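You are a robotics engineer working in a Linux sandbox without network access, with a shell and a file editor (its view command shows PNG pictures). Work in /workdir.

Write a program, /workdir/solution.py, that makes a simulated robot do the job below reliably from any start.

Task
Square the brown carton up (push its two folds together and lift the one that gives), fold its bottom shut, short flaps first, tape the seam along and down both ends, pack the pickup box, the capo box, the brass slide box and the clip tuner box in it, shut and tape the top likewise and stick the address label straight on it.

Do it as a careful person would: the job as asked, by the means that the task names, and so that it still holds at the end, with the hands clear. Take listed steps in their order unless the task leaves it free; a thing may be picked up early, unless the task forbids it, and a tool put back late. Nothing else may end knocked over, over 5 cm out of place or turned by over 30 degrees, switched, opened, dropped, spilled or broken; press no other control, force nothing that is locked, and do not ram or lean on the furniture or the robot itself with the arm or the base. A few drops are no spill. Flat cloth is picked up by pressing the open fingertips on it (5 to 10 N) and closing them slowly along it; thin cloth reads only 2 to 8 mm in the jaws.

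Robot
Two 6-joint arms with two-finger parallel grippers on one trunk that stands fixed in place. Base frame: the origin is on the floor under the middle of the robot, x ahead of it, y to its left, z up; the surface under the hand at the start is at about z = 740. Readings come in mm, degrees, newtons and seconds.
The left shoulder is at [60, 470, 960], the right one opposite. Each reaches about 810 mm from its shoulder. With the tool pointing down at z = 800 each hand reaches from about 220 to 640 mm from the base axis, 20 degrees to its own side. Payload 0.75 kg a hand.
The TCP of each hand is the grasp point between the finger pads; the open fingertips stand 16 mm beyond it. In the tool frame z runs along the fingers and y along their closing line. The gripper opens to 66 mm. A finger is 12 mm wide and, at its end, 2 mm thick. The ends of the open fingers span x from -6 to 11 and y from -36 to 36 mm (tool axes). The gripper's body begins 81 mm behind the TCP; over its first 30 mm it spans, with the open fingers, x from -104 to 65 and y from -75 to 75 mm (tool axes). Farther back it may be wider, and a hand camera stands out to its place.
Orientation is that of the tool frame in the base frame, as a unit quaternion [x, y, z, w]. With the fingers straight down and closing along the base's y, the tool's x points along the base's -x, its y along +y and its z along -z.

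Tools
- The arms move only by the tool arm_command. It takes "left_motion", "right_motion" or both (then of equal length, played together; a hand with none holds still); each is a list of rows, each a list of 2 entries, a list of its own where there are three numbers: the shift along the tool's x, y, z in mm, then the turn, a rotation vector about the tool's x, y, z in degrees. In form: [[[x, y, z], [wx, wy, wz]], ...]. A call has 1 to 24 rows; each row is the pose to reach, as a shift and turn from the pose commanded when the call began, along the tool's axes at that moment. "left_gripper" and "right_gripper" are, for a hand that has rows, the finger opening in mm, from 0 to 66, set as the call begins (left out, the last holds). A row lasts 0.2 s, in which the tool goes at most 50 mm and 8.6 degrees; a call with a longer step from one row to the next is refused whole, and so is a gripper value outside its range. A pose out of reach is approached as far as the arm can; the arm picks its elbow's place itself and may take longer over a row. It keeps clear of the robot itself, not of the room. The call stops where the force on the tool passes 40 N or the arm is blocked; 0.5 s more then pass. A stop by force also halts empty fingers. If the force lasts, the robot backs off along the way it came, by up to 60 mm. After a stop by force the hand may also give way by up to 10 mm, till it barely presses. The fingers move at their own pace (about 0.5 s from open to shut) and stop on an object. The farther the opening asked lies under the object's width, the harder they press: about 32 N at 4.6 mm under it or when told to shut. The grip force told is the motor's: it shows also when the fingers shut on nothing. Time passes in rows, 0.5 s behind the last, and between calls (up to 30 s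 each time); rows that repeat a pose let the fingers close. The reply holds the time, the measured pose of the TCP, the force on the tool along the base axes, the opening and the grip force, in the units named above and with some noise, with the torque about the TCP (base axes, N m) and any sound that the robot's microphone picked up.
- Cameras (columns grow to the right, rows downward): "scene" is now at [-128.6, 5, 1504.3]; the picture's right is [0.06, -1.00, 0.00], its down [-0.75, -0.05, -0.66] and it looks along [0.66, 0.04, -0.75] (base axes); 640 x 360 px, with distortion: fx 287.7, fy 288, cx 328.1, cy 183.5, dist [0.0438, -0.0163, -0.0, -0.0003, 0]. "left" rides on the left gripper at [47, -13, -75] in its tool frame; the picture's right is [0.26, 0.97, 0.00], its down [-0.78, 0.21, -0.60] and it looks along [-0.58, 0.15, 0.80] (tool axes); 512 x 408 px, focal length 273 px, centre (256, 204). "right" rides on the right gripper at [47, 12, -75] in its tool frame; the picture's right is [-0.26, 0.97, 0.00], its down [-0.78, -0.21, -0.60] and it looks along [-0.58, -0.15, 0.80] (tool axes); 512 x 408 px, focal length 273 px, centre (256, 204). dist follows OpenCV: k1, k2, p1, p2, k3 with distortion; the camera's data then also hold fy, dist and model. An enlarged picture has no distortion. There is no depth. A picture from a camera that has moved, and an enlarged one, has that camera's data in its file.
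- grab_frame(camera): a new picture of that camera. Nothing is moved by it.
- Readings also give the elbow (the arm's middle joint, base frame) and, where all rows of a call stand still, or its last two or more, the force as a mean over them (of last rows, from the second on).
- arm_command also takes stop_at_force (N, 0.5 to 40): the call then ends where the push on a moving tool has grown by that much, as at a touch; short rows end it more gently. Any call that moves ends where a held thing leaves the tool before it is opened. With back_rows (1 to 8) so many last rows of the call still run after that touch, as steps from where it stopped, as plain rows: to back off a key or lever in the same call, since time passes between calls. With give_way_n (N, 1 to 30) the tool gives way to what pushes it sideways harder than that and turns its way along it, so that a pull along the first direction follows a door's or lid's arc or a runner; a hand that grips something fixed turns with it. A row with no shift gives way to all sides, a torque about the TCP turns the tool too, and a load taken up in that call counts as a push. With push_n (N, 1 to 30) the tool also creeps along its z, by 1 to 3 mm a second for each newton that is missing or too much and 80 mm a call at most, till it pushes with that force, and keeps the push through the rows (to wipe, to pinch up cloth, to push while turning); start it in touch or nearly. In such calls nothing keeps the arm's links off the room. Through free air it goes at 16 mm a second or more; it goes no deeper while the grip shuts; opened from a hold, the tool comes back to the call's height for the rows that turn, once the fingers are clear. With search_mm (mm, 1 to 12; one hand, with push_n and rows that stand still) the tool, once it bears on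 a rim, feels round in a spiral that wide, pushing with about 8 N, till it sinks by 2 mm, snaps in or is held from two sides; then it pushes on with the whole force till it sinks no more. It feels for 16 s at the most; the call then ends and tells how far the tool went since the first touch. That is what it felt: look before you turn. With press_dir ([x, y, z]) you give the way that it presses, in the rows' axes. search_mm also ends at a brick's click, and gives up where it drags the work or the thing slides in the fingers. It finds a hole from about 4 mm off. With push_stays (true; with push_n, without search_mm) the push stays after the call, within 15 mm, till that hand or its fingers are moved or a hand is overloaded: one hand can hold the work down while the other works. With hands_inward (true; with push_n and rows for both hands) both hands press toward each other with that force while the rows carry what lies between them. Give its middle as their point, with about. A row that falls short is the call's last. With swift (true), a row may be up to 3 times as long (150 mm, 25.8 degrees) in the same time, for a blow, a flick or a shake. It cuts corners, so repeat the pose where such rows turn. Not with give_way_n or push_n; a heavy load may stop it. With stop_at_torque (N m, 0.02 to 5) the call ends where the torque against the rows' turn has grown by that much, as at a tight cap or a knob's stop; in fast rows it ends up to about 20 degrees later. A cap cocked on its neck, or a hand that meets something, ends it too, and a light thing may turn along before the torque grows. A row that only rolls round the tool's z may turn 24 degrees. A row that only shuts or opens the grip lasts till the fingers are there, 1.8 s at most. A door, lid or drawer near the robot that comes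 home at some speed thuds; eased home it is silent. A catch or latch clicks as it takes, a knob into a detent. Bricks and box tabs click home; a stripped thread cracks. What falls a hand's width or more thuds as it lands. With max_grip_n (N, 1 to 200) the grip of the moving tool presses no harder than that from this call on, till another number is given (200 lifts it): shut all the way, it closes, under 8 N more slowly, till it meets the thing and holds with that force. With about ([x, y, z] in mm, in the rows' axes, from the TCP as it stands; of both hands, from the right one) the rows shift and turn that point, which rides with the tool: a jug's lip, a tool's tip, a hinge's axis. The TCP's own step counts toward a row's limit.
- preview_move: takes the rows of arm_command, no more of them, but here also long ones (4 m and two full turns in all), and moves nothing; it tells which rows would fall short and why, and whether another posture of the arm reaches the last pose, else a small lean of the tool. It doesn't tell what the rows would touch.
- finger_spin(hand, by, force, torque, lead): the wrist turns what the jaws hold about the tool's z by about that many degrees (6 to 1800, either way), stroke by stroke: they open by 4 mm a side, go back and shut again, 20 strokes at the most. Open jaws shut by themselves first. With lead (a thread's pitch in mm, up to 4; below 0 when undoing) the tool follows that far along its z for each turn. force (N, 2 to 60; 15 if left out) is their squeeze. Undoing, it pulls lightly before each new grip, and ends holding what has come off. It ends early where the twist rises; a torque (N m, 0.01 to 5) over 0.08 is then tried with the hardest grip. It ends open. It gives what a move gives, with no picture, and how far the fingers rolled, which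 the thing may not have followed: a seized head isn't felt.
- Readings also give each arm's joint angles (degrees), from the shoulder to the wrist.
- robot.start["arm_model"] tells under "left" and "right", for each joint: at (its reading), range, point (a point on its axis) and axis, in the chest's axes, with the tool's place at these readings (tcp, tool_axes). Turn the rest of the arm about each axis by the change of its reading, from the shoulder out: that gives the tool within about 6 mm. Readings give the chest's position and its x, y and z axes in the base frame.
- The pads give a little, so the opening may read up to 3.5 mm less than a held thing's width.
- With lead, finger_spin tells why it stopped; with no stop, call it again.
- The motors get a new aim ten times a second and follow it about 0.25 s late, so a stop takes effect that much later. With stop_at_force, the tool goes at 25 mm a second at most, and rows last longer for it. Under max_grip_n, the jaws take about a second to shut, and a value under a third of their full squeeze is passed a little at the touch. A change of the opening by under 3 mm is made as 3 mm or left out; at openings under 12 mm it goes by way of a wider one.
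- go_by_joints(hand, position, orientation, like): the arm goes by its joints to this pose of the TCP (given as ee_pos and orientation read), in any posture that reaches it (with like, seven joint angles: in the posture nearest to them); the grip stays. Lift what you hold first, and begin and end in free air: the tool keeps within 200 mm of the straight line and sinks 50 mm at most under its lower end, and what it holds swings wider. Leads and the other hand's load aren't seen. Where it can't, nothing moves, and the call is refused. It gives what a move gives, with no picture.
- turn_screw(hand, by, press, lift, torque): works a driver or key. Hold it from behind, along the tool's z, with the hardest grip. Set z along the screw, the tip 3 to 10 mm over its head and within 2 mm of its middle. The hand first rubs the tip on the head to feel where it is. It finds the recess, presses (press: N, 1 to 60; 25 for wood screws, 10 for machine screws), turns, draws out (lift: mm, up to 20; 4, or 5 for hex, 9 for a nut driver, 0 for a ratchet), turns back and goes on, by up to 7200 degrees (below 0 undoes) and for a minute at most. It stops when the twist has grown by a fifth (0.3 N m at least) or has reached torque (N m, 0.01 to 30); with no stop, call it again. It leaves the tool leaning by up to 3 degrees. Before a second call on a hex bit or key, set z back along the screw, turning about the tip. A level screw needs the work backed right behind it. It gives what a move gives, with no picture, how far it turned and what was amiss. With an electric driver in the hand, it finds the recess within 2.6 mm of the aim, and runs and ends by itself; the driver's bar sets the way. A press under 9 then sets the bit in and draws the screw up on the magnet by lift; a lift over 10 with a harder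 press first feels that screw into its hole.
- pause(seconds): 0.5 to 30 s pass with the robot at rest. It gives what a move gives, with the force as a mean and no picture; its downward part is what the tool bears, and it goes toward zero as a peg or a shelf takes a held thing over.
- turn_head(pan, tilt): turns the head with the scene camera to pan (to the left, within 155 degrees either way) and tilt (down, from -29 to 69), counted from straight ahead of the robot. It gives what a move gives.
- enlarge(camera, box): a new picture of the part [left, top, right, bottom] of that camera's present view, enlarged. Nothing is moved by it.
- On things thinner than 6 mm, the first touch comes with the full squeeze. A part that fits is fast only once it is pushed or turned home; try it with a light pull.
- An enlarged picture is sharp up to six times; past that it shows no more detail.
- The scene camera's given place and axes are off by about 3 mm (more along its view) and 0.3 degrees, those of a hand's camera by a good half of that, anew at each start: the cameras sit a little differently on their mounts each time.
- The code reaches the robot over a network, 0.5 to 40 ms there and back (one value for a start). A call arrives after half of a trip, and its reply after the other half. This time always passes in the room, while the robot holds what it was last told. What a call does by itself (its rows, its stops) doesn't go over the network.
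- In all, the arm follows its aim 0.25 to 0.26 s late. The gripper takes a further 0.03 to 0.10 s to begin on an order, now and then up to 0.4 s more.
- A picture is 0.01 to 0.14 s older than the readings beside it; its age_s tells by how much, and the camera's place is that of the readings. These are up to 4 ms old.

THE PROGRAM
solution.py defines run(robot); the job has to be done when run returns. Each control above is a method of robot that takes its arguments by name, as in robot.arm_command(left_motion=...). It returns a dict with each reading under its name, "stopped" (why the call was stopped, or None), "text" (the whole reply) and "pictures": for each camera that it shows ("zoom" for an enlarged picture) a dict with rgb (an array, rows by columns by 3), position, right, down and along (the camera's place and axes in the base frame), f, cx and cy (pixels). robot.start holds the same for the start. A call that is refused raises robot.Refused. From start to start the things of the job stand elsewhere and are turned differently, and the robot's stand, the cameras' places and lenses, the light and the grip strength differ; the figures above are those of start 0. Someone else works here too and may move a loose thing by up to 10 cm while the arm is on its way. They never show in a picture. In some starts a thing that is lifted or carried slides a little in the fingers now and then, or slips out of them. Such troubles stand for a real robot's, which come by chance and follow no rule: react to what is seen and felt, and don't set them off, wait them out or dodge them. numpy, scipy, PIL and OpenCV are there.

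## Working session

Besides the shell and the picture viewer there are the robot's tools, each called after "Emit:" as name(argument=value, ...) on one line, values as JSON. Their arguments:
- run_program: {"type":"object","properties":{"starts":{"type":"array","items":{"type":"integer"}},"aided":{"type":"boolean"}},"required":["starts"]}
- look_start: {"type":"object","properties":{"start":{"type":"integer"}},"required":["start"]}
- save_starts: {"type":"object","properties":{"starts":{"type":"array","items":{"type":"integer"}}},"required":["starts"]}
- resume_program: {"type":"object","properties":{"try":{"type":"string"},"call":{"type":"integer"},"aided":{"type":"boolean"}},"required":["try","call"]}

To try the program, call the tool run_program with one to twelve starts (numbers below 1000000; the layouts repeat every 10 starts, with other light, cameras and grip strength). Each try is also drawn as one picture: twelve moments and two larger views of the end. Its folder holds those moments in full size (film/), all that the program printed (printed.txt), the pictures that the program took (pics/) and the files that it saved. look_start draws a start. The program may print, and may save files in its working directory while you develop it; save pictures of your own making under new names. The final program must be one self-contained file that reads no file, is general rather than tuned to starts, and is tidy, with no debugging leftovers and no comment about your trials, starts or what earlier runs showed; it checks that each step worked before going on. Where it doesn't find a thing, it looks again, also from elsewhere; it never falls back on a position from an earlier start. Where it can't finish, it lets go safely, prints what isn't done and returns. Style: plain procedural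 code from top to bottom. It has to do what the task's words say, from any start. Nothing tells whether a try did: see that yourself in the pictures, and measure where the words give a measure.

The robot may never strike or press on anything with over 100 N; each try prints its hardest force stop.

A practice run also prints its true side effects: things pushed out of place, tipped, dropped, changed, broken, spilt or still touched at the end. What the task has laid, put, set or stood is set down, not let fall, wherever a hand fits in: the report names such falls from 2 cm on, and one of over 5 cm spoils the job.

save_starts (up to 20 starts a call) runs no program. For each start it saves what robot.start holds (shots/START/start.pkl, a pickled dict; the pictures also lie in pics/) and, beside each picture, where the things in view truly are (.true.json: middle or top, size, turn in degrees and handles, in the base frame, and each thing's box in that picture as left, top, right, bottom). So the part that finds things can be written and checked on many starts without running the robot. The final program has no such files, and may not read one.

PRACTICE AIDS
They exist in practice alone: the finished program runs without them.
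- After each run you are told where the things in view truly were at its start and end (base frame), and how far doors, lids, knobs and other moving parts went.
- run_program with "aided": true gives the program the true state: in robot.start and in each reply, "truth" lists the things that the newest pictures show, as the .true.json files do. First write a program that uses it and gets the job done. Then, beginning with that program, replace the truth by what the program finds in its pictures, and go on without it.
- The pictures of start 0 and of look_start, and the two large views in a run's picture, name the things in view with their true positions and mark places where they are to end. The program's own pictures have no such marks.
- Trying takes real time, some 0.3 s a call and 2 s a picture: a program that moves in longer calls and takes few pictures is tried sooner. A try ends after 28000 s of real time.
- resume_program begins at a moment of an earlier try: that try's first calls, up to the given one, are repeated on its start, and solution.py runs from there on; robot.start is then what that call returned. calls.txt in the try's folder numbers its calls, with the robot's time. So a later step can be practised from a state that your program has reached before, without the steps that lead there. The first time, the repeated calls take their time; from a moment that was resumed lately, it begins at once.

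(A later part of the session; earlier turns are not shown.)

```bash
cd /workdir; cat src/45_carton.py src/60_square.py
```

```text
# ---------------------------------------------------------------- seeing the carton

LENGTH, WIDTH, FLAP, TUBE = 240.0, 170.0, 85.0, 271.0
# Heights over the table of the flaps' hinges: standing on the open top flaps, and on the taped bottom.
BOTTOM_UP, UPRIGHT = 187.0, 100.0
# The flaps' inward directions in the carton's frame, whose x runs along the seam.
RIGHT, BACK, LEFT, FRONT = range(4)
INWARD = np.array([-X, -Y, X, Y])
# How far the flaps stand folded in at the stages of shutting them.
OPEN, SHUT = vec(0, 0, 0, 0), vec(90, 90, 90, 90)
STAGES = (OPEN, vec(60, 0, 60, 0), vec(87, 0, 87, 45), vec(87, 45, 87, 45), SHUT)


def tube_faces(angle):
    """The carton lying on a long wall, its short walls raised by an angle. The origin is in its left fold."""
    x, z = WIDTH * cos(angle), WIDTH * sin(angle) + 6
    section = vec([-2, 0], [LENGTH + 2, 0], [LENGTH + 2 + x, z], [-2 + x, z])
    return prism(section, -TUBE / 2, TUBE / 2)[..., [0, 2, 1]]


def carton_faces(rim, flaps=(0, 0, 0, 0), skew=0.0):
    """The standing carton: four walls, its four upper flaps, folded in by these angles, and its floor."""
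    corners = vec([1, 1], [-1, 1], [-1, -1], [1, -1]) * (LENGTH + 4, WIDTH + 4) / 2
    corners[:, 0] += corners[:, 1] * sin(skew)
    walls = prism(corners, 0, rim)[:4]
    hinges = walls[:, [3, 2]] - UP * vec(4, 0, 4, 0)[:, None, None]
    lips = FLAP * (cos(vec(*flaps))[:, None] * UP + sin(vec(*flaps))[:, None] * INWARD)
    return np.vstack([walls, np.hstack([hinges, hinges[:, ::-1] + lips[:, None]]), [walls[:, 0]]])


def carton_evidence(view):
    """Per pixel: 1 for what must be the carton, -1 for what cannot be it, else 0."""
    masks = colours(view)
    weights = (masks["brown"] | masks["orange"]).astype(np.float32) - (masks["table"] | masks["white"])
    rows, columns = np.indices(weights.shape)
    pixels = project(S.backdrop, on_plane(view, np.dstack([columns, rows]), UP * TABLE)).astype(np.float32)
    doubtful = cv2.remap(S.brown_backdrop, pixels, None, cv2.INTER_NEAREST) > 0
    doubtful |= outline(view, place(gun_pose(), np.vstack([ROLL, cuboid(vec(90, 90, 54), -25, 25, -27)]))) > 0
    weights[doubtful & (weights > 0)] = 0
    return weights


def note_backdrop():
    """Remember what is brown beside the table and on the leaflet, and find the table's front edge."""
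    view = S.backdrop = look(vec(520, 0, TABLE + 60), 900)
    masks = colours(view)
    top = cv2.morphologyEx(masks["table"].astype(np.uint8), cv2.MORPH_OPEN, np.ones((5, 5)))
    points = on_plane(view, np.argwhere(top)[:, ::-1], UP * TABLE)
    points = points[(points[:, 0] < 800) & (np.abs(points[:, 1]) < 700)]
    hull = cv2.convexHull(points[:, :2].astype(np.float32))[:, 0]
    S.table_edge = next(x for x in range(100, 800, 4) if cv2.pointPolygonTest(hull, (x, -50), False) > 0) + 12
    inside = outline(view, [np.c_[hull, np.full(len(hull), TABLE)]])
    inside[outline(view, place(S.blocks["leaflet"][0], cuboid(S.blocks["leaflet"][1] - (0, 0, 8), low=8))) > 0] = 0
    S.brown_backdrop = cv2.dilate(((masks["brown"] | masks["orange"]) & (inside == 0)).astype(np.uint8), np.ones((3, 3)))


def fit_carton(view, faces_for, guesses):
    """The pose and shape value for which the carton's outline fits best, or None if it fits badly."""
    weights = carton_evidence(view)

    def faces(values):
        return place(flat_pose(*values[:3]), faces_for(values[3]))

    def merit(values):
        return covered(view, faces(values), weights)

    guesses, rough = sorted(guesses, key=merit), []
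    while guesses and len(rough) < 4:
        rough.append(climb(merit, guesses[-1], vec(20, 20, 8, 6), 1))
        guesses = [guess for guess in guesses if abs(guess[2] - guesses[-1][2]) > 20]
    values, score = climb(merit, max(rough, key=lambda entry: entry[1])[0], vec(8, 8, 4, 6))
    near = cv2.dilate(outline(view, faces(values)), np.ones((61, 61)))
    quality = score / max(np.count_nonzero((weights > 0) & (near > 0)), 0.4 * outline(view, faces(values)).sum(), 1)
    return (flat_pose(*values[:3]), values[3], quality) if quality > 0.9 else None


def carton_spots(view, height):
    return [points.mean(0) for points in blobs(view, carton_evidence(view) > 0, TABLE + height, 20000)[:1]]


def find_tube(view):
    """The left fold of the lying carton, with x toward the right one, and how far it is opened; or None."""
    guesses = [np.r_[on_plane(view, project(view, np.r_[spot, TABLE]), UP * (TABLE + WIDTH / 2 * sin(angle)))[:2]
                     - heading(yaw)[:2] * (LENGTH + WIDTH * cos(angle)) / 2, yaw, angle]
               for spot in carton_spots(view, 0) for yaw in range(-150, -29, 6) for angle in range(2, 120, 11)]
    return fit_carton(view, tube_faces, guesses) if guesses else None


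def find_standing(view, rim, flaps):
    """The middle of the standing carton's footprint, with x along the seam, and its skew; or None."""
    guesses = [np.r_[spot + (x, y), yaw, 0] for spot in carton_spots(view, rim / 2 + 30)
               for yaw in range(-150, 30, 12) for x in (-30, 0, 30) for y in (-20, 0, 20)]
    return fit_carton(view, lambda skew: carton_faces(rim, flaps, skew), guesses) if guesses else None


def hidden(view, points, faces):
    """Which of the points lie behind one of the faces, which are parallelograms."""
    eye = view.frame[:3, 3]
    behind = np.zeros(len(points), bool)
    for a, b, _, d in faces:
        s, t, depth = np.linalg.solve(np.column_stack([b - a, d - a, a - eye]) + 1e-6, (points - eye).T)
        behind |= (depth < -1.01) & (0 < s / -depth) & (s / -depth < 1) & (0 < t / -depth) & (t / -depth < 1)
    return behind


def flap_angles(view, footprint, rim, skew, guess):
    """How far each flap is folded in, told by where its three free edges show best in the picture."""
    light = np.log(cv2.GaussianBlur(grey(view).astype(np.float32), (0, 0), 0.8) + 20)
    slope = np.hypot(cv2.Sobel(light, -1, 1, 0), cv2.Sobel(light, -1, 0, 1))
    edges = cv2.GaussianBlur(np.minimum(cv2.dilate(slope, np.ones((3, 3))), 0.5), (0, 0), 1.5)

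    def merit(angles):
        faces = place(footprint, carton_faces(rim, angles, skew))
        points = np.vstack([np.linspace(faces[4:8, k], faces[4:8, (k + 1) % 4], count).reshape(-1, 3)
                            for k, count in ((1, 8), (2, 20), (3, 8))])
        pixels = project(view, points[~hidden(view, points, faces)]).astype(np.float32)
        return (cv2.remap(edges, pixels[None], None, cv2.INTER_LINEAR) - 0.25).sum()

    best = guess
    for flap in (FRONT, BACK, LEFT, RIGHT) * 2:
        lowest = 78 if flap in (LEFT, RIGHT) and max(best[FRONT], best[BACK]) > 24 else -30
        best = max((np.where(np.arange(4) == flap, angle, best) for angle in range(lowest, 100, 2)), key=merit)
    return best


def see_standing(rim, stages=STAGES):
    """The standing carton's frame at the height of its hinges and its flaps' angles, or None."""
    view = look(vec(S.work[0, 3], -50, TABLE + rim / 2 + 40), 500)
    fits = [(find_standing(view, rim, flaps), flaps) for flaps in stages]
    found, flaps = max(fits, key=lambda fit: fit[0][2] if fit[0] else 0)
    if found is None:
        return None
    if flaps is not SHUT:
        angles = flap_angles(view, found[0], rim, found[1], flaps)
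        better = find_standing(view, rim, angles)
        if better is not None and better[2] > found[2] - 0.015:
            found, flaps = better, angles
    lean = max(0, -FLAP * sin(flaps.min()))
    S.blocks["carton"] = block(found[0], (LENGTH + 6 + 2 * lean, WIDTH + 6 + 2 * lean, rim + FLAP * cos(flaps.min()) + 3))
    return found[0] @ pose(UP * rim), flaps


# ---------------------------------------------------------------- squaring the carton up

def blend(first, last, share):
    """A pose on the table that is that share of the way from one to another."""
    yaw = bearing(first[:, 0])
    return flat_pose(*(first[:2, 3] * (1 - share) + last[:2, 3] * share), yaw + wrap(bearing(last[:, 0]) - yaw) * share)


def see_tube():
    found = seek(find_tube, vec(430, 20, TABLE + 60))
    need(found is not None, "the carton was not found")
    fold, angle = found[:2]
    left, right = min(0, WIDTH * cos(angle)), max(0, WIDTH * cos(angle)) + LENGTH
    S.blocks["carton"] = block(fold @ pose(X * (left + right) / 2), (right - left + 4, TUBE, WIDTH * sin(angle) + 7))
    return fold, angle


def at_folds(fold, angle, squeeze=0.0, off=vec(0, 0, 0)):
    """The left fingertips at the crease of the left fold, the right fingers against the fold that is to rise."""
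    yaw, u = bearing(fold[:, 0]), fold[:3, 0]
    slant = pointing(yaw + np.interp(angle, (40, 85), (25, 0)), 43 + angle / 32) @ turn(UP, 90)
    left = tip_at(place(fold, vec(-4, 0, 3.5) + off * (-1, 1, 1)), slant)
    over = np.interp(angle, (55, 90), (0, 1))
    right = tip_at(place(fold, vec(LENGTH + 3 + WIDTH * cos(angle) + 9 * over, 0, max(2, WIDTH * sin(angle) - 6)) + off),
                   pointing(yaw + 180, 12 - 27 * over))
    return {"left": (left, u * squeeze), "right": (right, -u * squeeze - UP * 4.5 * over)}


def move_both(stations, **options):
    return move(**{hand: [station[hand] for station in stations] for hand in HANDS}, **options)


def fingertips(hand):
    return place(actual(hand), TIP)


def felt_angle():
    """How far the tube is opened, told by how far apart the fingertips at its folds are."""
    span = np.linalg.norm(fingertips("left") - place(actual("right"), (-4, 0, 4))) - 2
    return np.degrees(np.arccos(np.clip((span ** 2 - LENGTH ** 2 - WIDTH ** 2) / (2 * LENGTH * WIDTH), -1, 1)))


def on_top_wall(hand, fold, angle, height=0.0, force=0.0):
    """A hand's open fingertips on the lying tube's upper wall, near its own end of it."""
    along, tool = (45, (0, 25)) if hand == "left" else (212, (180, 30))
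    point = place(fold, (along + WIDTH * cos(angle), 0, 6 + WIDTH * sin(angle) + height))
    return tip_at(point, pointing(bearing(fold[:, 0]) + tool[0], tool[1])), -UP * force


def fingers_at_folds(fold, angle):
    """Points that the hands take up as they come to the folds."""
    return np.vstack([place(at_folds(fold, angle, off=vec(out, 0, 0))[hand][0], hand_points(gap))
                      for hand, gap in zip(HANDS, (0, 40)) for out in (0, 12)])


def work_zone():
    """Points over the part of the table that the carton needs."""
    return vec(*[(S.work[0, 3] + x, y, TABLE + 20) for x in range(-155, 156, 31) for y in range(-222, 150, 31)])


def leave_folds(fold, angle, lifted):
    """Let the lifted fold down again and take the hands off."""
    if not S.adrift:
        move_both([at_folds(fold, a, 4) for a in np.linspace(lifted, angle, 5)], step=10)
    away = {hand: (fingertips(hand) - fold[:3, 0] * SIDE[hand] * 14, aim(hand)[:3, :3]) for hand in HANDS}
    move(**{hand: [tip_at(tip + UP * z, rotation) for z in (1, 70)] for hand, (tip, rotation) in away.items()}, step=12)


def open_tube(seen, shift, angle, squeeze, height):
    """Push the folds together, lift the one that gives and bring the tube to where it will be stood up.

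    The flat carton only gives when it is pushed at the height of its crease, so that is felt from the table.
    """
    fold = seen @ pose(Y * shift)
    for hand, gap in zip(HANDS, (0, 40)):
        travel(hand, at_folds(fold, angle, off=vec(12, 0, 60))[hand][0], gap)
    if np.linalg.norm(see_tube()[0][:3, 3] - seen[:3, 3]) > 14:
        return None
    stopped = move_both([at_folds(fold, angle, off=vec(12, 0, z)) for z in (15, 3, -5)], step=10, hold=1)
    floor = fingertips("left")[2] - TABLE
    if stopped or floor > 5:
        return leave_folds(fold, angle, angle)
    fold = shifted(fold, UP * (floor + height - 3.5))
    stopped = move_both([at_folds(fold, angle, off=vec(12, 0, 0))] + [at_folds(fold, angle, force) for force in (2, 6)],
                        step=4, hold=1)
    if stopped or felt_angle() > max(angle + 15, 25):
        return leave_folds(fold, angle, angle)
    lifted = max(40, angle + 10)
    angles = np.linspace(angle, lifted, 12)
    stopped = move_both([at_folds(fold, a, np.interp(a, (15, 40), (squeeze, 8))) for a in angles], step=5, hold=1)
    if stopped or abs(felt_angle() - lifted) > 17:
        return leave_folds(fold, angle, lifted)
    goal = flat_pose(S.work[0, 3], -30, -80) @ pose((-LENGTH / 2, shift, 0))
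    stopped = move_both([at_folds(blend(fold, goal, share), lifted * (1 - share) + 94 * share, 8 - 5 * share)
                         for share in np.linspace(0, 1, 12)], step=12, swing=3, hold=1)
    if stopped or abs(felt_angle() - 94) > 12:
        return leave_folds(goal, 40, 94)
    origin = fingertips("left") + goal[:3, 0] * 5 - goal[:3, 1] * shift
    return flat_pose(*origin[:2], -80), felt_angle()


def overbend(fold, angle):
    """Bend the tube's creases well past square, so that they spring back to square."""
    u = fold[:3, 0]
    move(left=[shifted(actual("left"), shift) for shift in (-u * 40 + UP * 20, -u * 60 + UP * 200)], step=30)
    move(left=[on_top_wall("left", fold, angle, height) for height in (40, 12)], grips={"left": 60})
    move(left=on_top_wall("left", fold, angle, force=6), step=6, hold=1)
    move(right=[shifted(actual("right"), shift) for shift in (u * 25, u * 40 + UP * 60)])
    move(right=[on_top_wall("right", fold, angle, height) for height in (40, 12)], grips={"right": 60})
    move(right=on_top_wall("right", fold, angle, force=5), step=6, hold=1)
    nudge("left", UP * 40, UP * 90 - u * 220, step=30)
    sway_tube(fold, angle, 146)


def sway_tube(fold, start, end):
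    """With the right fingers on the upper wall, lean the tube from one angle to another, and let it come back."""
    move(right=[on_top_wall("right", fold, angle, force=4) for angle in np.linspace(start, end, 8)], step=14, hold=1)
    move(right=[on_top_wall("right", fold, angle, force=4) for angle in np.linspace(end, 90, 8)], step=14, hold=1)
    move(right=on_top_wall("right", fold, 90, 50), step=8)


def square_carton():
    pushes = [(14, 2.9), (15, 1.9), (15, 3.9), (16, 2.9)]
    for _ in range(8):
        survey()
        fold, angle = see_tube()
        if abs(angle - 90) < 5:
            return
        if angle > 70:
            travel("right", on_top_wall("right", fold, angle, 40)[0], 60)
            move(right=[on_top_wall("right", fold, angle, 10), on_top_wall("right", fold, angle, force=5)], step=8)
            sway_tube(fold, angle, 145 if angle < 90 else 35)
            continue
        angle = 2.5 if angle < 6 else angle
        fixed = [S.blocks[name] for name in ("feeder", "roll", "handle", "stand")]
        fingers = {shift: fingers_at_folds(fold @ pose(Y * shift), angle) for shift in (0, -15, 15, -30, 30)}
        shift = max(fingers, key=lambda shift: min(8, clearance(fingers[shift], fixed)))
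        clear_zone(np.vstack([fingers[shift], work_zone()]))
        opened = open_tube(fold, shift, angle, *pushes[0])
        pushes = pushes[1:] + pushes[:1]
        if opened is not None:
            overbend(*opened)
    raise Failed("the carton could not be squared up")


def best_way_round(hand, poses):
    """The poses, or all of them rolled by half a turn if that suits the arm better."""
    rolled = [tool @ pose(0, turn(UP, 180)) for tool in poses]
    return max((poses, rolled), key=lambda way: path_joints(hand, way)[1])


def stand_carton():
    """Take the lying tube by its upper bottom flap and stand it, bottom up, at the work place."""
    for _ in range(3):
        fold, angle = see_tube()
        held = pose((WIDTH * cos(angle) - 45, 24 - TUBE, WIDTH + 4), axes(heading(50), UP))
        lying, standing = fold @ pose((LENGTH / 2, TUBE / 2, 0)), S.work @ pose(-Y * (WIDTH / 2 + 2))
        turned = flat_pose(*place(S.work, 0 * X)[:2], bearing(fold[:, 0])) @ pose(-Y * (WIDTH / 2 + 2))
        way = [lying @ held @ pose(-UP * 65), lying @ held]
        way += [blend(lying, turned, sin(tilt)) @ pose(UP * 12, turn(X, -tilt)) @ held for tilt in range(0, 91, 10)]
        way += [blend(turned, standing, share) @ pose(UP * 12, turn(X, -90)) @ held for share in (0.33, 0.67, 1)]
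        way += [standing @ pose(-UP, turn(X, -90)) @ held @ pose(-UP * back) for back in (0, 75)]
        way = best_way_round("left", way)
        travel("left", way[0], 60)
        if np.linalg.norm(see_tube()[0][:3, 3] - fold[:3, 3]) < 12:
            move(left=way[1], step=15)
            grip("left", 0)
            move(left=way[2:-2], step=15, swing=5)
            move(left=way[-2], step=5, hold=1)
            grip("left", 50)
            move(left=way[-1], step=15)
            S.blocks["carton"] = block(S.work, (LENGTH, WIDTH, TUBE))
        park("left")
        if see_standing(BOTTOM_UP, [OPEN]) is not None:
            return
    raise Failed("the carton could not be stood on its top")
```

```bash
cd /workdir; cat src/65_flaps.py src/70_tape.py; cat dev/p.py dev/l.sh dev/s.sh dev/ed.py
```

```text
# ---------------------------------------------------------------- folding the flaps

def see_carton(rim, stages=STAGES):
    seen = see_standing(rim, stages) or see_standing(rim)
    need(seen is not None, "the carton is no longer standing where it can be seen")
    return seen


def at(frame, tool, force=np.zeros(3)):
    """A waypoint that is given in a frame of the carton."""
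    return frame @ tool, frame[:3, :3] @ force


def folded(flap, angle):
    """The direction from a flap's hinge to its edge."""
    return UP * cos(angle) + INWARD[flap] * sin(angle)


def short_flap_ramp(flap, angle):
    """Shut fingers whose sloping side bears on a short flap's edge, so that pressing down folds it in."""
    lean = np.interp(angle, (40, 100), (48, 0))
    side = max(angle, lean + 22)
    rotation = axes(Y * 0.45 - folded(flap, lean) * 0.89, folded(flap, lean + 90) * -INWARD[flap][0])
    hinge = vec(0, 25, -4) - INWARD[flap] * 119
    return tip_at(hinge + FLAP * folded(flap, angle) - 28 * folded(flap, side) - 3 * folded(flap, side + 90), rotation)


def fold_short_flap(top, flap, start=0):
    first = short_flap_ramp(flap, start)
    travel("right", top @ shifted(first, vec(0, -40, 70)), 0)
    move(right=[top @ shifted(first, UP * z) for z in (25, 8)], step=15)
    stopped = move(right=[at(top, short_flap_ramp(flap, angle), INWARD[flap] * 1.5 - UP * 4)
                          for angle in range(start, 121, 5)], step=8, hold=1)
    nudge("right", UP * 60, UP * 160 - top[:3, 1] * 50, step=20)
    return stopped


def short_flap_hold(height, back=0):
    """Open fingers that hold both short flaps down, clear of the front flap's way."""
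    tilt = 32 + height / 12
    rotation = axes(Y * 0.3 - folded(RIGHT, tilt) * 0.954, -folded(RIGHT, tilt + 90))
    rotation = rotation if rotation[1, 0] < 0 else rotation @ turn(UP, 180)
    return tip_at(vec(58 - back, 54, height - 4) + 34.5 * folded(RIGHT, tilt + 90), rotation)


def long_flap_ramp(flap, angle, height=0.0):
    """Shut fingers that lie across a long flap's edge, always with the same spot, so that they do not drag it."""
    rotation = pointing(115, np.interp(angle, (30, 90), (95, 45)))
    edge = vec(72, -WIDTH / 2, height) + FLAP * folded(FRONT, angle)
    return pose(0, turn(UP, 180 * (flap == BACK))) @ pose(edge - rotation @ vec(14, 0, -5), rotation)


def fold_long_flap(top, flap, start, hold_short):
    """Fold a long flap right down and let it come back; for the first part, hold the short flaps under it."""
    hand = "right" if flap == FRONT else "left"
    travel(hand, top @ long_flap_ramp(flap, start, 45), 0)
    if hold_short:
        travel("left", top @ short_flap_hold(160, 60), 66)
        move(left=[top @ short_flap_hold(*where) for where in ((105, 25), (70, 5), (35, 0))]
             + [at(top, short_flap_hold(0), -UP * 6)], step=10)
    down = [at(top, long_flap_ramp(flap, angle), -UP * (5 + angle / 40)) for angle in [*range(start, 90, 5), 93]]
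    first = max(1, (45 - start) // 5)
    stopped = move(**{hand: [top @ long_flap_ramp(flap, start, 8)] + down[:first]}, step=8, hold=1)
    if hold_short:
        move(left=[top @ short_flap_hold(*where) for where in ((50, 0), (110, 25), (170, 120))], step=20)
    if not stopped and lag(hand)[2] < 14:
        back = [at(top, long_flap_ramp(flap, angle), UP * (40 - angle) / 12) for angle in range(85, 39, -5)]
        move(**{hand: down[first:] + down[-1:] + back}, step=8)
    nudge(hand, UP * 60, UP * 70 - top[:3, :3] @ INWARD[flap] * 70)


def on_flap(flap, angle, along):
    """The point of a long flap that a fingertip follows as it presses the flap down."""
    return X * along - INWARD[flap] * WIDTH / 2 + 58 * folded(flap, angle) + 2 * folded(flap, angle - 90)


def seam_hold(angle, height=0.0):
    """Open fingers with one tip on the back flap; when that is down, the other is on the front flap."""
    return tip_at(on_flap(BACK, angle, -60) + vec(0, -28, height), pointing(0, 45))


def hold_shut(top):
    """Press both long flaps down, and leave the left hand on them."""
    front = {angle: tip_at(on_flap(FRONT, angle, 60), pointing(115, 42)) for angle in range(30, 91, 10)}
    travel("right", top @ shifted(front[30], vec(0, -15, 55)), 0)
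    travel("left", top @ seam_hold(30, 55), 56)
    move(right=[at(top, front[angle], UP * (30 - angle) / 10) for angle in front], step=8, hold=1)
    move(left=[at(top, seam_hold(angle), UP * (30 - angle) / 7) for angle in front], step=8, hold=1)
    move(left=at(top, seam_hold(90), -UP * 11), right=top @ shifted(front[90], vec(0, -10, 50)), step=8)
    S.busy.add("left")
    S.blocks["carton"] = block(flat_pose(*top[:2, 3], bearing(top[:, 0])), (LENGTH + 6, WIDTH + 6, top[2, 3] - TABLE + 5))
    park("right")


def shift_carton(top, angles):
    """Pinch an upright flap and draw the carton over the table, as far toward the work place as the arm can."""
    start, rim, ways = flat_pose(*top[:2, 3], bearing(top[:, 0])), top[2, 3] - TABLE, []
    for flap in [flap for flap in (FRONT, BACK, LEFT, RIGHT) if abs(angles[flap]) < 15]:
        edge = UP * (rim - 2) - INWARD[flap] * (LENGTH, WIDTH, 0) / 2 + (FLAP - 26) * folded(flap, angles[flap])
        for share, hand, end, pitch in product((1, 0.6, 0.3), HANDS, (90, -90), (0, 20, 40)):
            held = tip_at(edge, pointing(bearing(INWARD[flap]) + end, pitch))
            way = [blend(start, S.work, t) @ held for t in np.linspace(0, share, 6)]
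            way = [shifted(way[0], UP * 55), *way, shifted(way[-1], UP * 55)]
            ways.append((share + min(path_joints(hand, way)[1], 12) / 12, hand, way))
    _, hand, way = max(ways, key=lambda entry: entry[0])
    travel(hand, way[0], 44)
    if not move(**{hand: way[1]}, step=10):
        grip(hand, 0)
        move(**{hand: [shifted(tool, UP * 2) for tool in way[1:-1]]}, step=10, swing=3, hold=1)
        grip(hand, 44)
    nudge(hand, UP * 55)


def off_work_place(top):
    return np.linalg.norm(top[:2, 3] - S.work[:2, 3]) > 22 or abs(wrap(bearing(top[:, 0]) - bearing(S.work[:, 0]))) > 6


def shut_flaps(rim):
    """Fold the short flaps, then the long ones, looking after each one; the left hand ends holding them shut."""
    for _ in range(14):
        park(*HANDS)
        top, angles = see_carton(rim)
        short = min(RIGHT, LEFT, key=lambda flap: angles[flap] > 45)
        if off_work_place(top) and np.abs(angles).min() < 15:
            shift_carton(top, angles)
        elif angles[short] < 45:
            fold_short_flap(top, short, int(max(angles[short] - 5, 0)))
        elif angles[FRONT] < 27:
            fold_long_flap(top, FRONT, int(angles[FRONT]), hold_short=True)
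        elif angles[BACK] < 27:
            fold_long_flap(top, BACK, int(angles[BACK]), hold_short=False)
        else:
            hold_shut(top)
            return
    raise Failed("the flaps could not be shut")


# ---------------------------------------------------------------- taping

GUN_GRIP = pose((-177, 33.6, 1), pointing(180, -42))
GUN_PARTS = ("roll", "handle", "roller")
ROLLER = 12.0
NOSE = np.vstack([drum(0, 0, ROLLER, -24, 24), prism(vec([-11, -6], [-9, -5], [-57, 85], [-59, 84]), -24, 24)])
END = LENGTH / 2 + 3
WALL, OVER, TAPE_DOWN = END + ROLLER, ROLLER + 1.5, 60.0


def gun_way(gun, held):
    """Tool poses from above down to the lying gun, turned a little if the wrist needs that."""
    tool = gun @ held
    ways = [[pose(tool[:3, 3] + UP * z, turn(UP, yaw) @ tool[:3, :3] @ turn(Y, z / 6)) for z in (70, 35, 0)]
            for yaw in sorted(range(-14, 15), key=abs)]
    return max(ways, key=lambda way: min(path_joints("right", way)[1], 4))


def hold_gun(held):
    """Note how the gun sits in the right hand."""
    S.gun_grip = held
    S.held["right"] = place(inverse(held), np.vstack([ROLL[:16, 0], ROLL[:16, 3], HANDLE[:4, 0], [0 * X]]))
    S.load["right"], S.contact["right"] = (5.5, place(inverse(held), (-120, 48, 0))), inverse(held)[:3, 3]


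def take_gun():
    for _ in range(4):
        gun = seek(find_gun, S.gun[:3, 3])
        need(gun is not None, "the tape gun was not found")
        note_gun(gun)
        way = gun_way(gun, GUN_GRIP)
        travel("right", way[0], 66)
        again = find_gun(look(place(gun, ROLL_AT), 520))
        if again is not None and np.linalg.norm(place(again, ROLL_AT) - place(gun, ROLL_AT)) < 8:
            stopped = move(right=way[1:], step=8, hold=1)
            grip("right", 66 if stopped else 0)
            if 15 < gap_of("right") < 26:
                for part in GUN_PARTS:
                    del S.blocks[part]
                S.gun, S.gun_place = None, gun
                hold_gun(GUN_GRIP)
                move(right=way[1::-1], step=8)
                S.busy.add("right")
                return
            grip("right", 66)
            move(right=way[1::-1])
        park("right")
    raise Failed("the tape gun could not be gripped")


def gun_in_hand(view, tool):
    """How the gun sits in the fingers, in which it may have tipped and slid; None if it is not seen there."""
    masks = colours(view)
    parts = [(np.vstack([ROLL, NOSE]), evidence(masks, "orange", "red") + 1.3 * masks["brown"] - masks["white"]),
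             (HANDLE, evidence(masks, "red") - masks["white"])]

    def held(values):
        return GUN_GRIP @ pose(values[:3], turn(values[3:]))

    def merit(values):
        fit = sum(covered(view, place(tool @ inverse(held(values)), faces), weights) for faces, weights in parts)
        return fit - np.sum((values / (2, 0.3, 2, 0.3, 4, 0.3)) ** 2)

    guesses = [vec(x, 0, z, 0, tip, 0) for tip in range(-24, 25, 6) for x in (-10, 0, 10) for z in (-10, 0, 10)]
    values = climb(merit, max(guesses, key=merit), vec(4, 1, 4, 1, 3, 1), 3)[0]
    roll = outline(view, place(tool @ inverse(held(values)), ROLL))
    return held(values) if cv2.mean(parts[0][1], roll)[0] > 0.35 else None


def put_gun_back():
    way = gun_way(S.gun_place, pose(S.gun_grip[:3, 3] * (1, 1, 0), GUN_GRIP[:3, :3]))
    travel("right", way[0], pace=0.6)
    move(right=[way[1], shifted(way[2], UP * 12)], step=6)
    S.load["right"] = (0.0, TIP)
    move(right=way[2], step=3, hold=1)
    grip("right", 66)
    empty_hand("right")
    move(right=way[1::-1])
    note_gun(S.gun_place)
    S.busy.discard("right")
    park("right")


def roller_at(top, along, height, lean, force=np.zeros(3)):
    """A waypoint with the gun's roller over the seam's line and its handle leaning toward the near end."""
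    nose = X * sin(lean) - UP * cos(lean)
    return at(top, pose((along, 0, height), np.column_stack([nose, np.cross(-Y, nose), -Y])) @ S.gun_grip, force)


def beside_tape(aside, height):
    """The left fingers where they press on the carton once the gun has passed."""
    return tip_at(vec(35, 55 + aside, 6 + height), pointing(-48, 48))


def roll(top, *stations, brace=None, step=6):
    """Take the roller through stations; the left hand, if it braces the carton, pushes so hard along the seam."""
    holding = None if brace is None else (aim("left"), top[:3, 0] * brace - UP * 17)
    return move(left=holding, right=[roller_at(top, *station) for station in stations], step=step, swing=3, hold=1)


def roller_place(top):
    return place(inverse(top), gun_pose()[:3, 3])


def start_tape(rim):
    """Roll the tape's end up the far wall and onto the seam. The push may slide the carton, so it is looked at anew."""
    top = see_carton(rim, [SHUT])[0]
    roll(top, (WALL + 25, -TAPE_DOWN, -15), (WALL + 4, -TAPE_DOWN, -15), brace=0, step=12)
    roll(top, (WALL, -TAPE_DOWN, -15, -X * 7.5), brace=3)
    roll(top, (WALL, 0, -10, -X * 7.5), (WALL - 4, OVER + 2, 0, -X * 4), (END - 16, OVER + 4, 15), brace=3)
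    for inset in (16, 28, 40):
        top = see_carton(rim, [SHUT])[0]
        roll(top, (END - inset, OVER + 3, 18), (END - inset, OVER, 20, -UP * 12), brace=0)
        if roller_place(top)[2] > 3:
            roll(top, (70, OVER, 22, -UP * 12))
            return top
        roll(top, (WALL, OVER, 15), (END, OVER + 8, 15))
    raise Failed("the roller could not be brought onto the seam")


def end_tape(top):
    """Roll the tape along the seam and down the near wall, and cut it there."""
    lifted = shifted(aim("left"), UP * 35 - top[:3, 0] * 20)
    move(left=[lifted, shifted(lifted, top[:3, 1] * 130), top @ beside_tape(110, 35)], step=20)
    roll(top, (20, OVER, 35, -UP * 12), (-50, OVER, 45, -UP * 12), step=8)
    move(left=[top @ beside_tape(0, 25), top @ beside_tape(0, 6), at(top, beside_tape(0, 0), -UP * 17)], step=10,
         grips={"left": 0}, hold=1)
    roll(top, (-END, OVER, 50, -UP * 12), (-WALL, 0, 58, -UP * 2), (-WALL - 2, -12, 62))
    roll(top, (-WALL, -14, 62, X * 7.5), brace=-3)
    roll(top, (-WALL, -TAPE_DOWN, 62, X * 7.5), step=4)
    S.heard = ""
    for lean in (45, 35, 27, 20):
        if "snap" not in S.heard:
            roll(top, (-WALL, -TAPE_DOWN, lean, X * 5))
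    clear = roller_at(top, -WALL - 35, -TAPE_DOWN, 35)[0]
    move(right=[clear, shifted(clear, top[:3, :3] @ vec(20, -170, 40))], step=15)
    nudge("left", UP * 70)
    S.busy.discard("left")


def tape_cover(view, top):
    """The shares of the seam, and of the near wall's upper part, that are under tape."""
    tape = colours(view)["orange"].astype(np.float32)
    seam, wall = cuboid(vec(LENGTH - 10, 12, 0)), cuboid(vec(0, 12, 32), -END, 0, -37)
    return [cv2.mean(tape, outline(view, place(top, faces)))[0] for faces in (seam, wall)]


def tape_seam(rim):
    take_gun()
    top = see_carton(rim, [SHUT])[0]
    travel("right", roller_at(top, END + 55, 40, 5)[0], pace=0.6)
    held = gun_in_hand(look(place(top, (END + 40, 0, 170)), 400), actual("right"))
    need(held is not None, "the tape gun was lost")
    hold_gun(held)
    move(right=roller_at(top, END + 45, 20, 0))
    end_tape(start_tape(rim))
    put_gun_back()
    park("left")
# p.py run [cols scale from to crop]: montage of the peek pictures
import sys; sys.path.insert(0,'/workdir/dev')
from harness import *
a=sys.argv[1:]+[None]*6
run=a[0] if a[0] and a[0]!='-' else sorted(os.listdir('/workdir/runs'),key=lambda s:int(s.split('_')[0]))[-1]
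V=[v for v in views(run) if (v.tag=='peek' or a[5]=='all') and int(a[3] or 0)<=v.n<=int(a[4] or 9999)]
ims=[]
for v in V:
    im=np.ascontiguousarray(v.rgb[:,110:530] if v.kind=='zoom' and a[5]!='all' else v.rgb); cv2.putText(im,str(v.n),(5,25),0,.8,(255,255,0),2); ims.append(im)
sheet(ims,int(a[1] or 4),float(a[2] or .8))
#!/bin/bash
# l.sh [n]: out.txt of the last batch
cd /workdir; N=${1:-$(ls runs | sort -V | tail -1 | cut -d_ -f1)}; for d in runs/${N}_*; do echo "== $d"; cat $d/out.txt | grep -v "${2:-zzzz}" | cut -c1-${3:-190}; done
#!/bin/bash
/workdir/dev/l.sh "$1" "${2:-zzzz}" ${3:-170} | sed 's/T .*|/T/; s/\.00//g' | tr '\n' '~' | sed 's/~   T/ T/g' | tr '~' '\n'
def sub(f,*pairs):
    f='/workdir/'+f; s=open(f).read()
    for a,b in pairs:
        assert a in s,(f,a); s=s.replace(a,b)
    open(f,'w').write(s)
def cut(f,a,b,new):
    """replace from the first a up to (not including) the next b"""
    f='/workdir/'+f; s=open(f).read(); i=s.index(a); j=s.index(b,i) if b else len(s); open(f,'w').write(s[:i]+new+s[j:])
```

```bash
cd /workdir; ls runs | tail -8; cat runs/092_start100/out.txt | cut -c1-200 | head -70; python3 dev/p.py 092_start100 5 0.6 330 395 all
```

```text
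085_start100
086_start100
087_start100
088_start100
089_start100
090_start100
091_start100
092_start100
[289] see_standing 100.00 .. -> [(433,-2,840|-100.9) [ 2. -2.  0.  2.]]
   T  | [517.0, -16.0, 792.0] -101.0 90
[289] plan_carry pickup <2> <4> -> None
[290] plan_carry pickup .. -> [left (13,0,29|180.0) (400,280,740|0.0) 60]
[305] lower_box left (413,280,769|180.0) 60 -> -2.45
[309] seen_inside pickup left (433,-2,740|-100.9) -> None
     pick[399.0, 282.0, 758.0] capo[549.0, -303.0, 753.0] bras[355.0, 382.0, 757.0] clip[388.0, -270.0, 755.0]
[314] see_standing 100.00 .. -> [(433,-1,840|-100.7) [ 0. -2.  0.  2.]]
   T  | [517.0, -16.0, 792.0] -101.0 90
[314] plan_carry pickup <2> <4> -> [left (23,0,29|180.0) (443,52,747|-100.7) 196]
[332] lower_box left (439,29,776|79.3) 196 -> 0.56
[337] seen_inside pickup left (433,-1,740|-100.7) -> [(442,51,747|79.7) [95. 54. 36.]]
     pick[442.0, 52.0, 765.0] capo[549.0, -303.0, 753.0] bras[355.0, 382.0, 757.0] clip[388.0, -270.0, 755.0]
[342] see_standing 100.00 .. -> [(433,-1,840|-100.7) [ 0. -2.  0.  2.]]
   T  | [517.0, -16.0, 792.0] -101.0 90
[342] plan_carry capo <2> <4> -> [right (-13,0,22|-0.0) (423,-54,747|-100.7) 196]
[348] seen_inside capo right (433,-1,740|-100.7) -> None
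     pick[442.0, 52.0, 765.0] capo[549.0, -303.0, 753.0] bras[355.0, 382.0, 757.0] clip[388.0, -270.0, 755.0]
[353] see_standing 100.00 .. -> [(433,-1,840|-100.6) [ 0. -2.  0.  2.]]
   T  | [517.0, -16.0, 792.0] -101.0 90
[353] plan_carry capo <2> <4> -> [right (-13,0,22|-0.0) (423,-54,747|-100.6) 196]
[358] seen_inside capo right (433,-1,740|-100.6) -> None
     pick[442.0, 52.0, 765.0] capo[549.0, -303.0, 753.0] bras[355.0, 382.0, 757.0] clip[388.0, -270.0, 755.0]
[363] see_standing 100.00 .. -> [(433,-1,840|-100.7) [ 0. -2.  0.  2.]]
   T  | [517.0, -16.0, 792.0] -101.0 90
[363] plan_carry capo <2> <4> -> [right (-13,0,22|-0.0) (423,-54,747|-100.7) 196]
[383] lower_box right (425,-41,769|-100.7) 196 -> -2.14
[388] seen_inside capo right (433,-1,740|-100.7) -> [(425,-55,747|77.9) [95. 50. 26.]]
     pick[442.0, 52.0, 765.0] capo[420.0, -55.0, 760.0] bras[355.0, 382.0, 757.0] clip[388.0, -270.0, 755.0]
[393] see_standing 100.00 .. -> [(433,-1,840|-100.7) [ 0. -2.  0.  2.]]
   T  | [517.0, -16.0, 792.0] -101.0 90
[393] plan_carry brass slide <5> <4> -> [left (17,0,27|180.0) (442,44,747|-100.7) 196]
[408] lower_box left (438,27,774|79.3) 196 -> 33.30
[416] lower_box left (373,381,767|180.0) 60 -> -1.51
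[420] seen_inside brass slide left (433,-1,740|-100.7) -> None
     pick[442.0, 52.0, 765.0] capo[420.0, -55.0, 760.0] bras[360.0, 383.0, 757.0] clip[388.0, -270.0, 755.0]
[425] see_standing 100.00 .. -> [(433,-1,840|-100.7) [ 0. -2.  0.  2.]]
   T  | [517.0, -16.0, 792.0] -101.0 90
[425] plan_carry brass slide <5> <4> -> [left (17,0,27|180.0) (441,43,747|-100.7) 196]
[440] lower_box left (438,27,774|79.3) 196 -> 33.72
[448] lower_box left (379,383,767|-179.5) 60 -> -1.31
[452] seen_inside brass slide left (433,-1,740|-100.7) -> None
     pick[443.0, 51.0, 765.0] capo[420.0, -55.0, 760.0] bras[367.0, 383.0, 757.0] clip[388.0, -270.0, 755.0]
[457] see_standing 100.00 .. -> [(433,-1,840|-100.8) [ 0. -2.  0.  2.]]
   T  | [517.0, -16.0, 792.0] -101.0 90
[457] plan_carry brass slide <5> <4> -> [left (17,0,27|180.0) (441,44,747|-100.8) 196]
[472] lower_box left (438,27,774|79.2) 196 -> 33.63
[478] lower_box left (386,384,767|-177.9) 60 -> 8.71
[482] seen_inside brass slide left (433,-1,740|-100.8) -> None
     pick[443.0, 51.0, 765.0] capo[420.0, -55.0, 760.0] bras[371.0, 383.0, 757.0] clip[388.0, -270.0, 755.0]
[487] see_standing 100.00 .. -> [(433,-1,840|-100.6) [ 0. -2.  0.  2.]]
   T  | [517.0, -16.0, 792.0] -101.0 90
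[487] plan_carry brass slide <5> <4> -> [left (17,0,27|180.0) (441,43,747|-100.6) 196]
[497] seen_inside brass slide left (433,-1,740|-100.6) -> None
     pick[443.0, 51.0, 765.0] capo[420.0, -55.0, 760.0] bras[371.0, 383.0, 757.0] clip[388.0, -270.0, 755.0]
[502] see_standing 100.00 .. -> [(433,-1,840|-100.8) [ 0. -2.  0.  2.]]
   T  | [517.0, -16.0, 792.0] -101.0 90
[502] plan_carry brass slide <5> <4> -> [left (17,0,27|180.0) (441,44,747|-100.8) 196]
[512] seen_inside brass slide left (433,-1,740|-100.8) -> None
     pick[443.0, 51.0, 765.0] capo[420.0, -55.0, 760.0] bras[371.0, 383.0, 757.0] clip[388.0, -270.0, 755.0]
[517] see_standing 100.00 .. -> [(433,-1,840|-100.8) [ 0. -2.  0.  2.]]
   T  | [517.0, -16.0, 792.0] -101.0 90
[517] plan_carry brass slide <5> <4> -> [left (17,0,27|180.0) (441,43,747|-100.8) 196]
[527] seen_inside brass slide left (433,-1,740|-100.8) -> None
     pick[443.0, 51.0, 765.0] capo[420.0, -55.0, 760.0] bras[371.0, 383.0, 757.0] clip[388.0, -270.0, 755.0]
[532] see_standing 100.00 .. -> [(433,-1,840|-100.8) [ 0. -2.  0.  2.]]
   T  | [517.0, -16.0, 792.0] -101.0 90
[532] plan_carry brass slide <5> <4> -> [left (17,0,27|180.0) (442,43,747|-100.8) 196]
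[547] lower_box left (438,27,774|79.2) 196 -> 32.73
[555] lower_box left (388,383,767|-179.3) 60 -> -1.72
```

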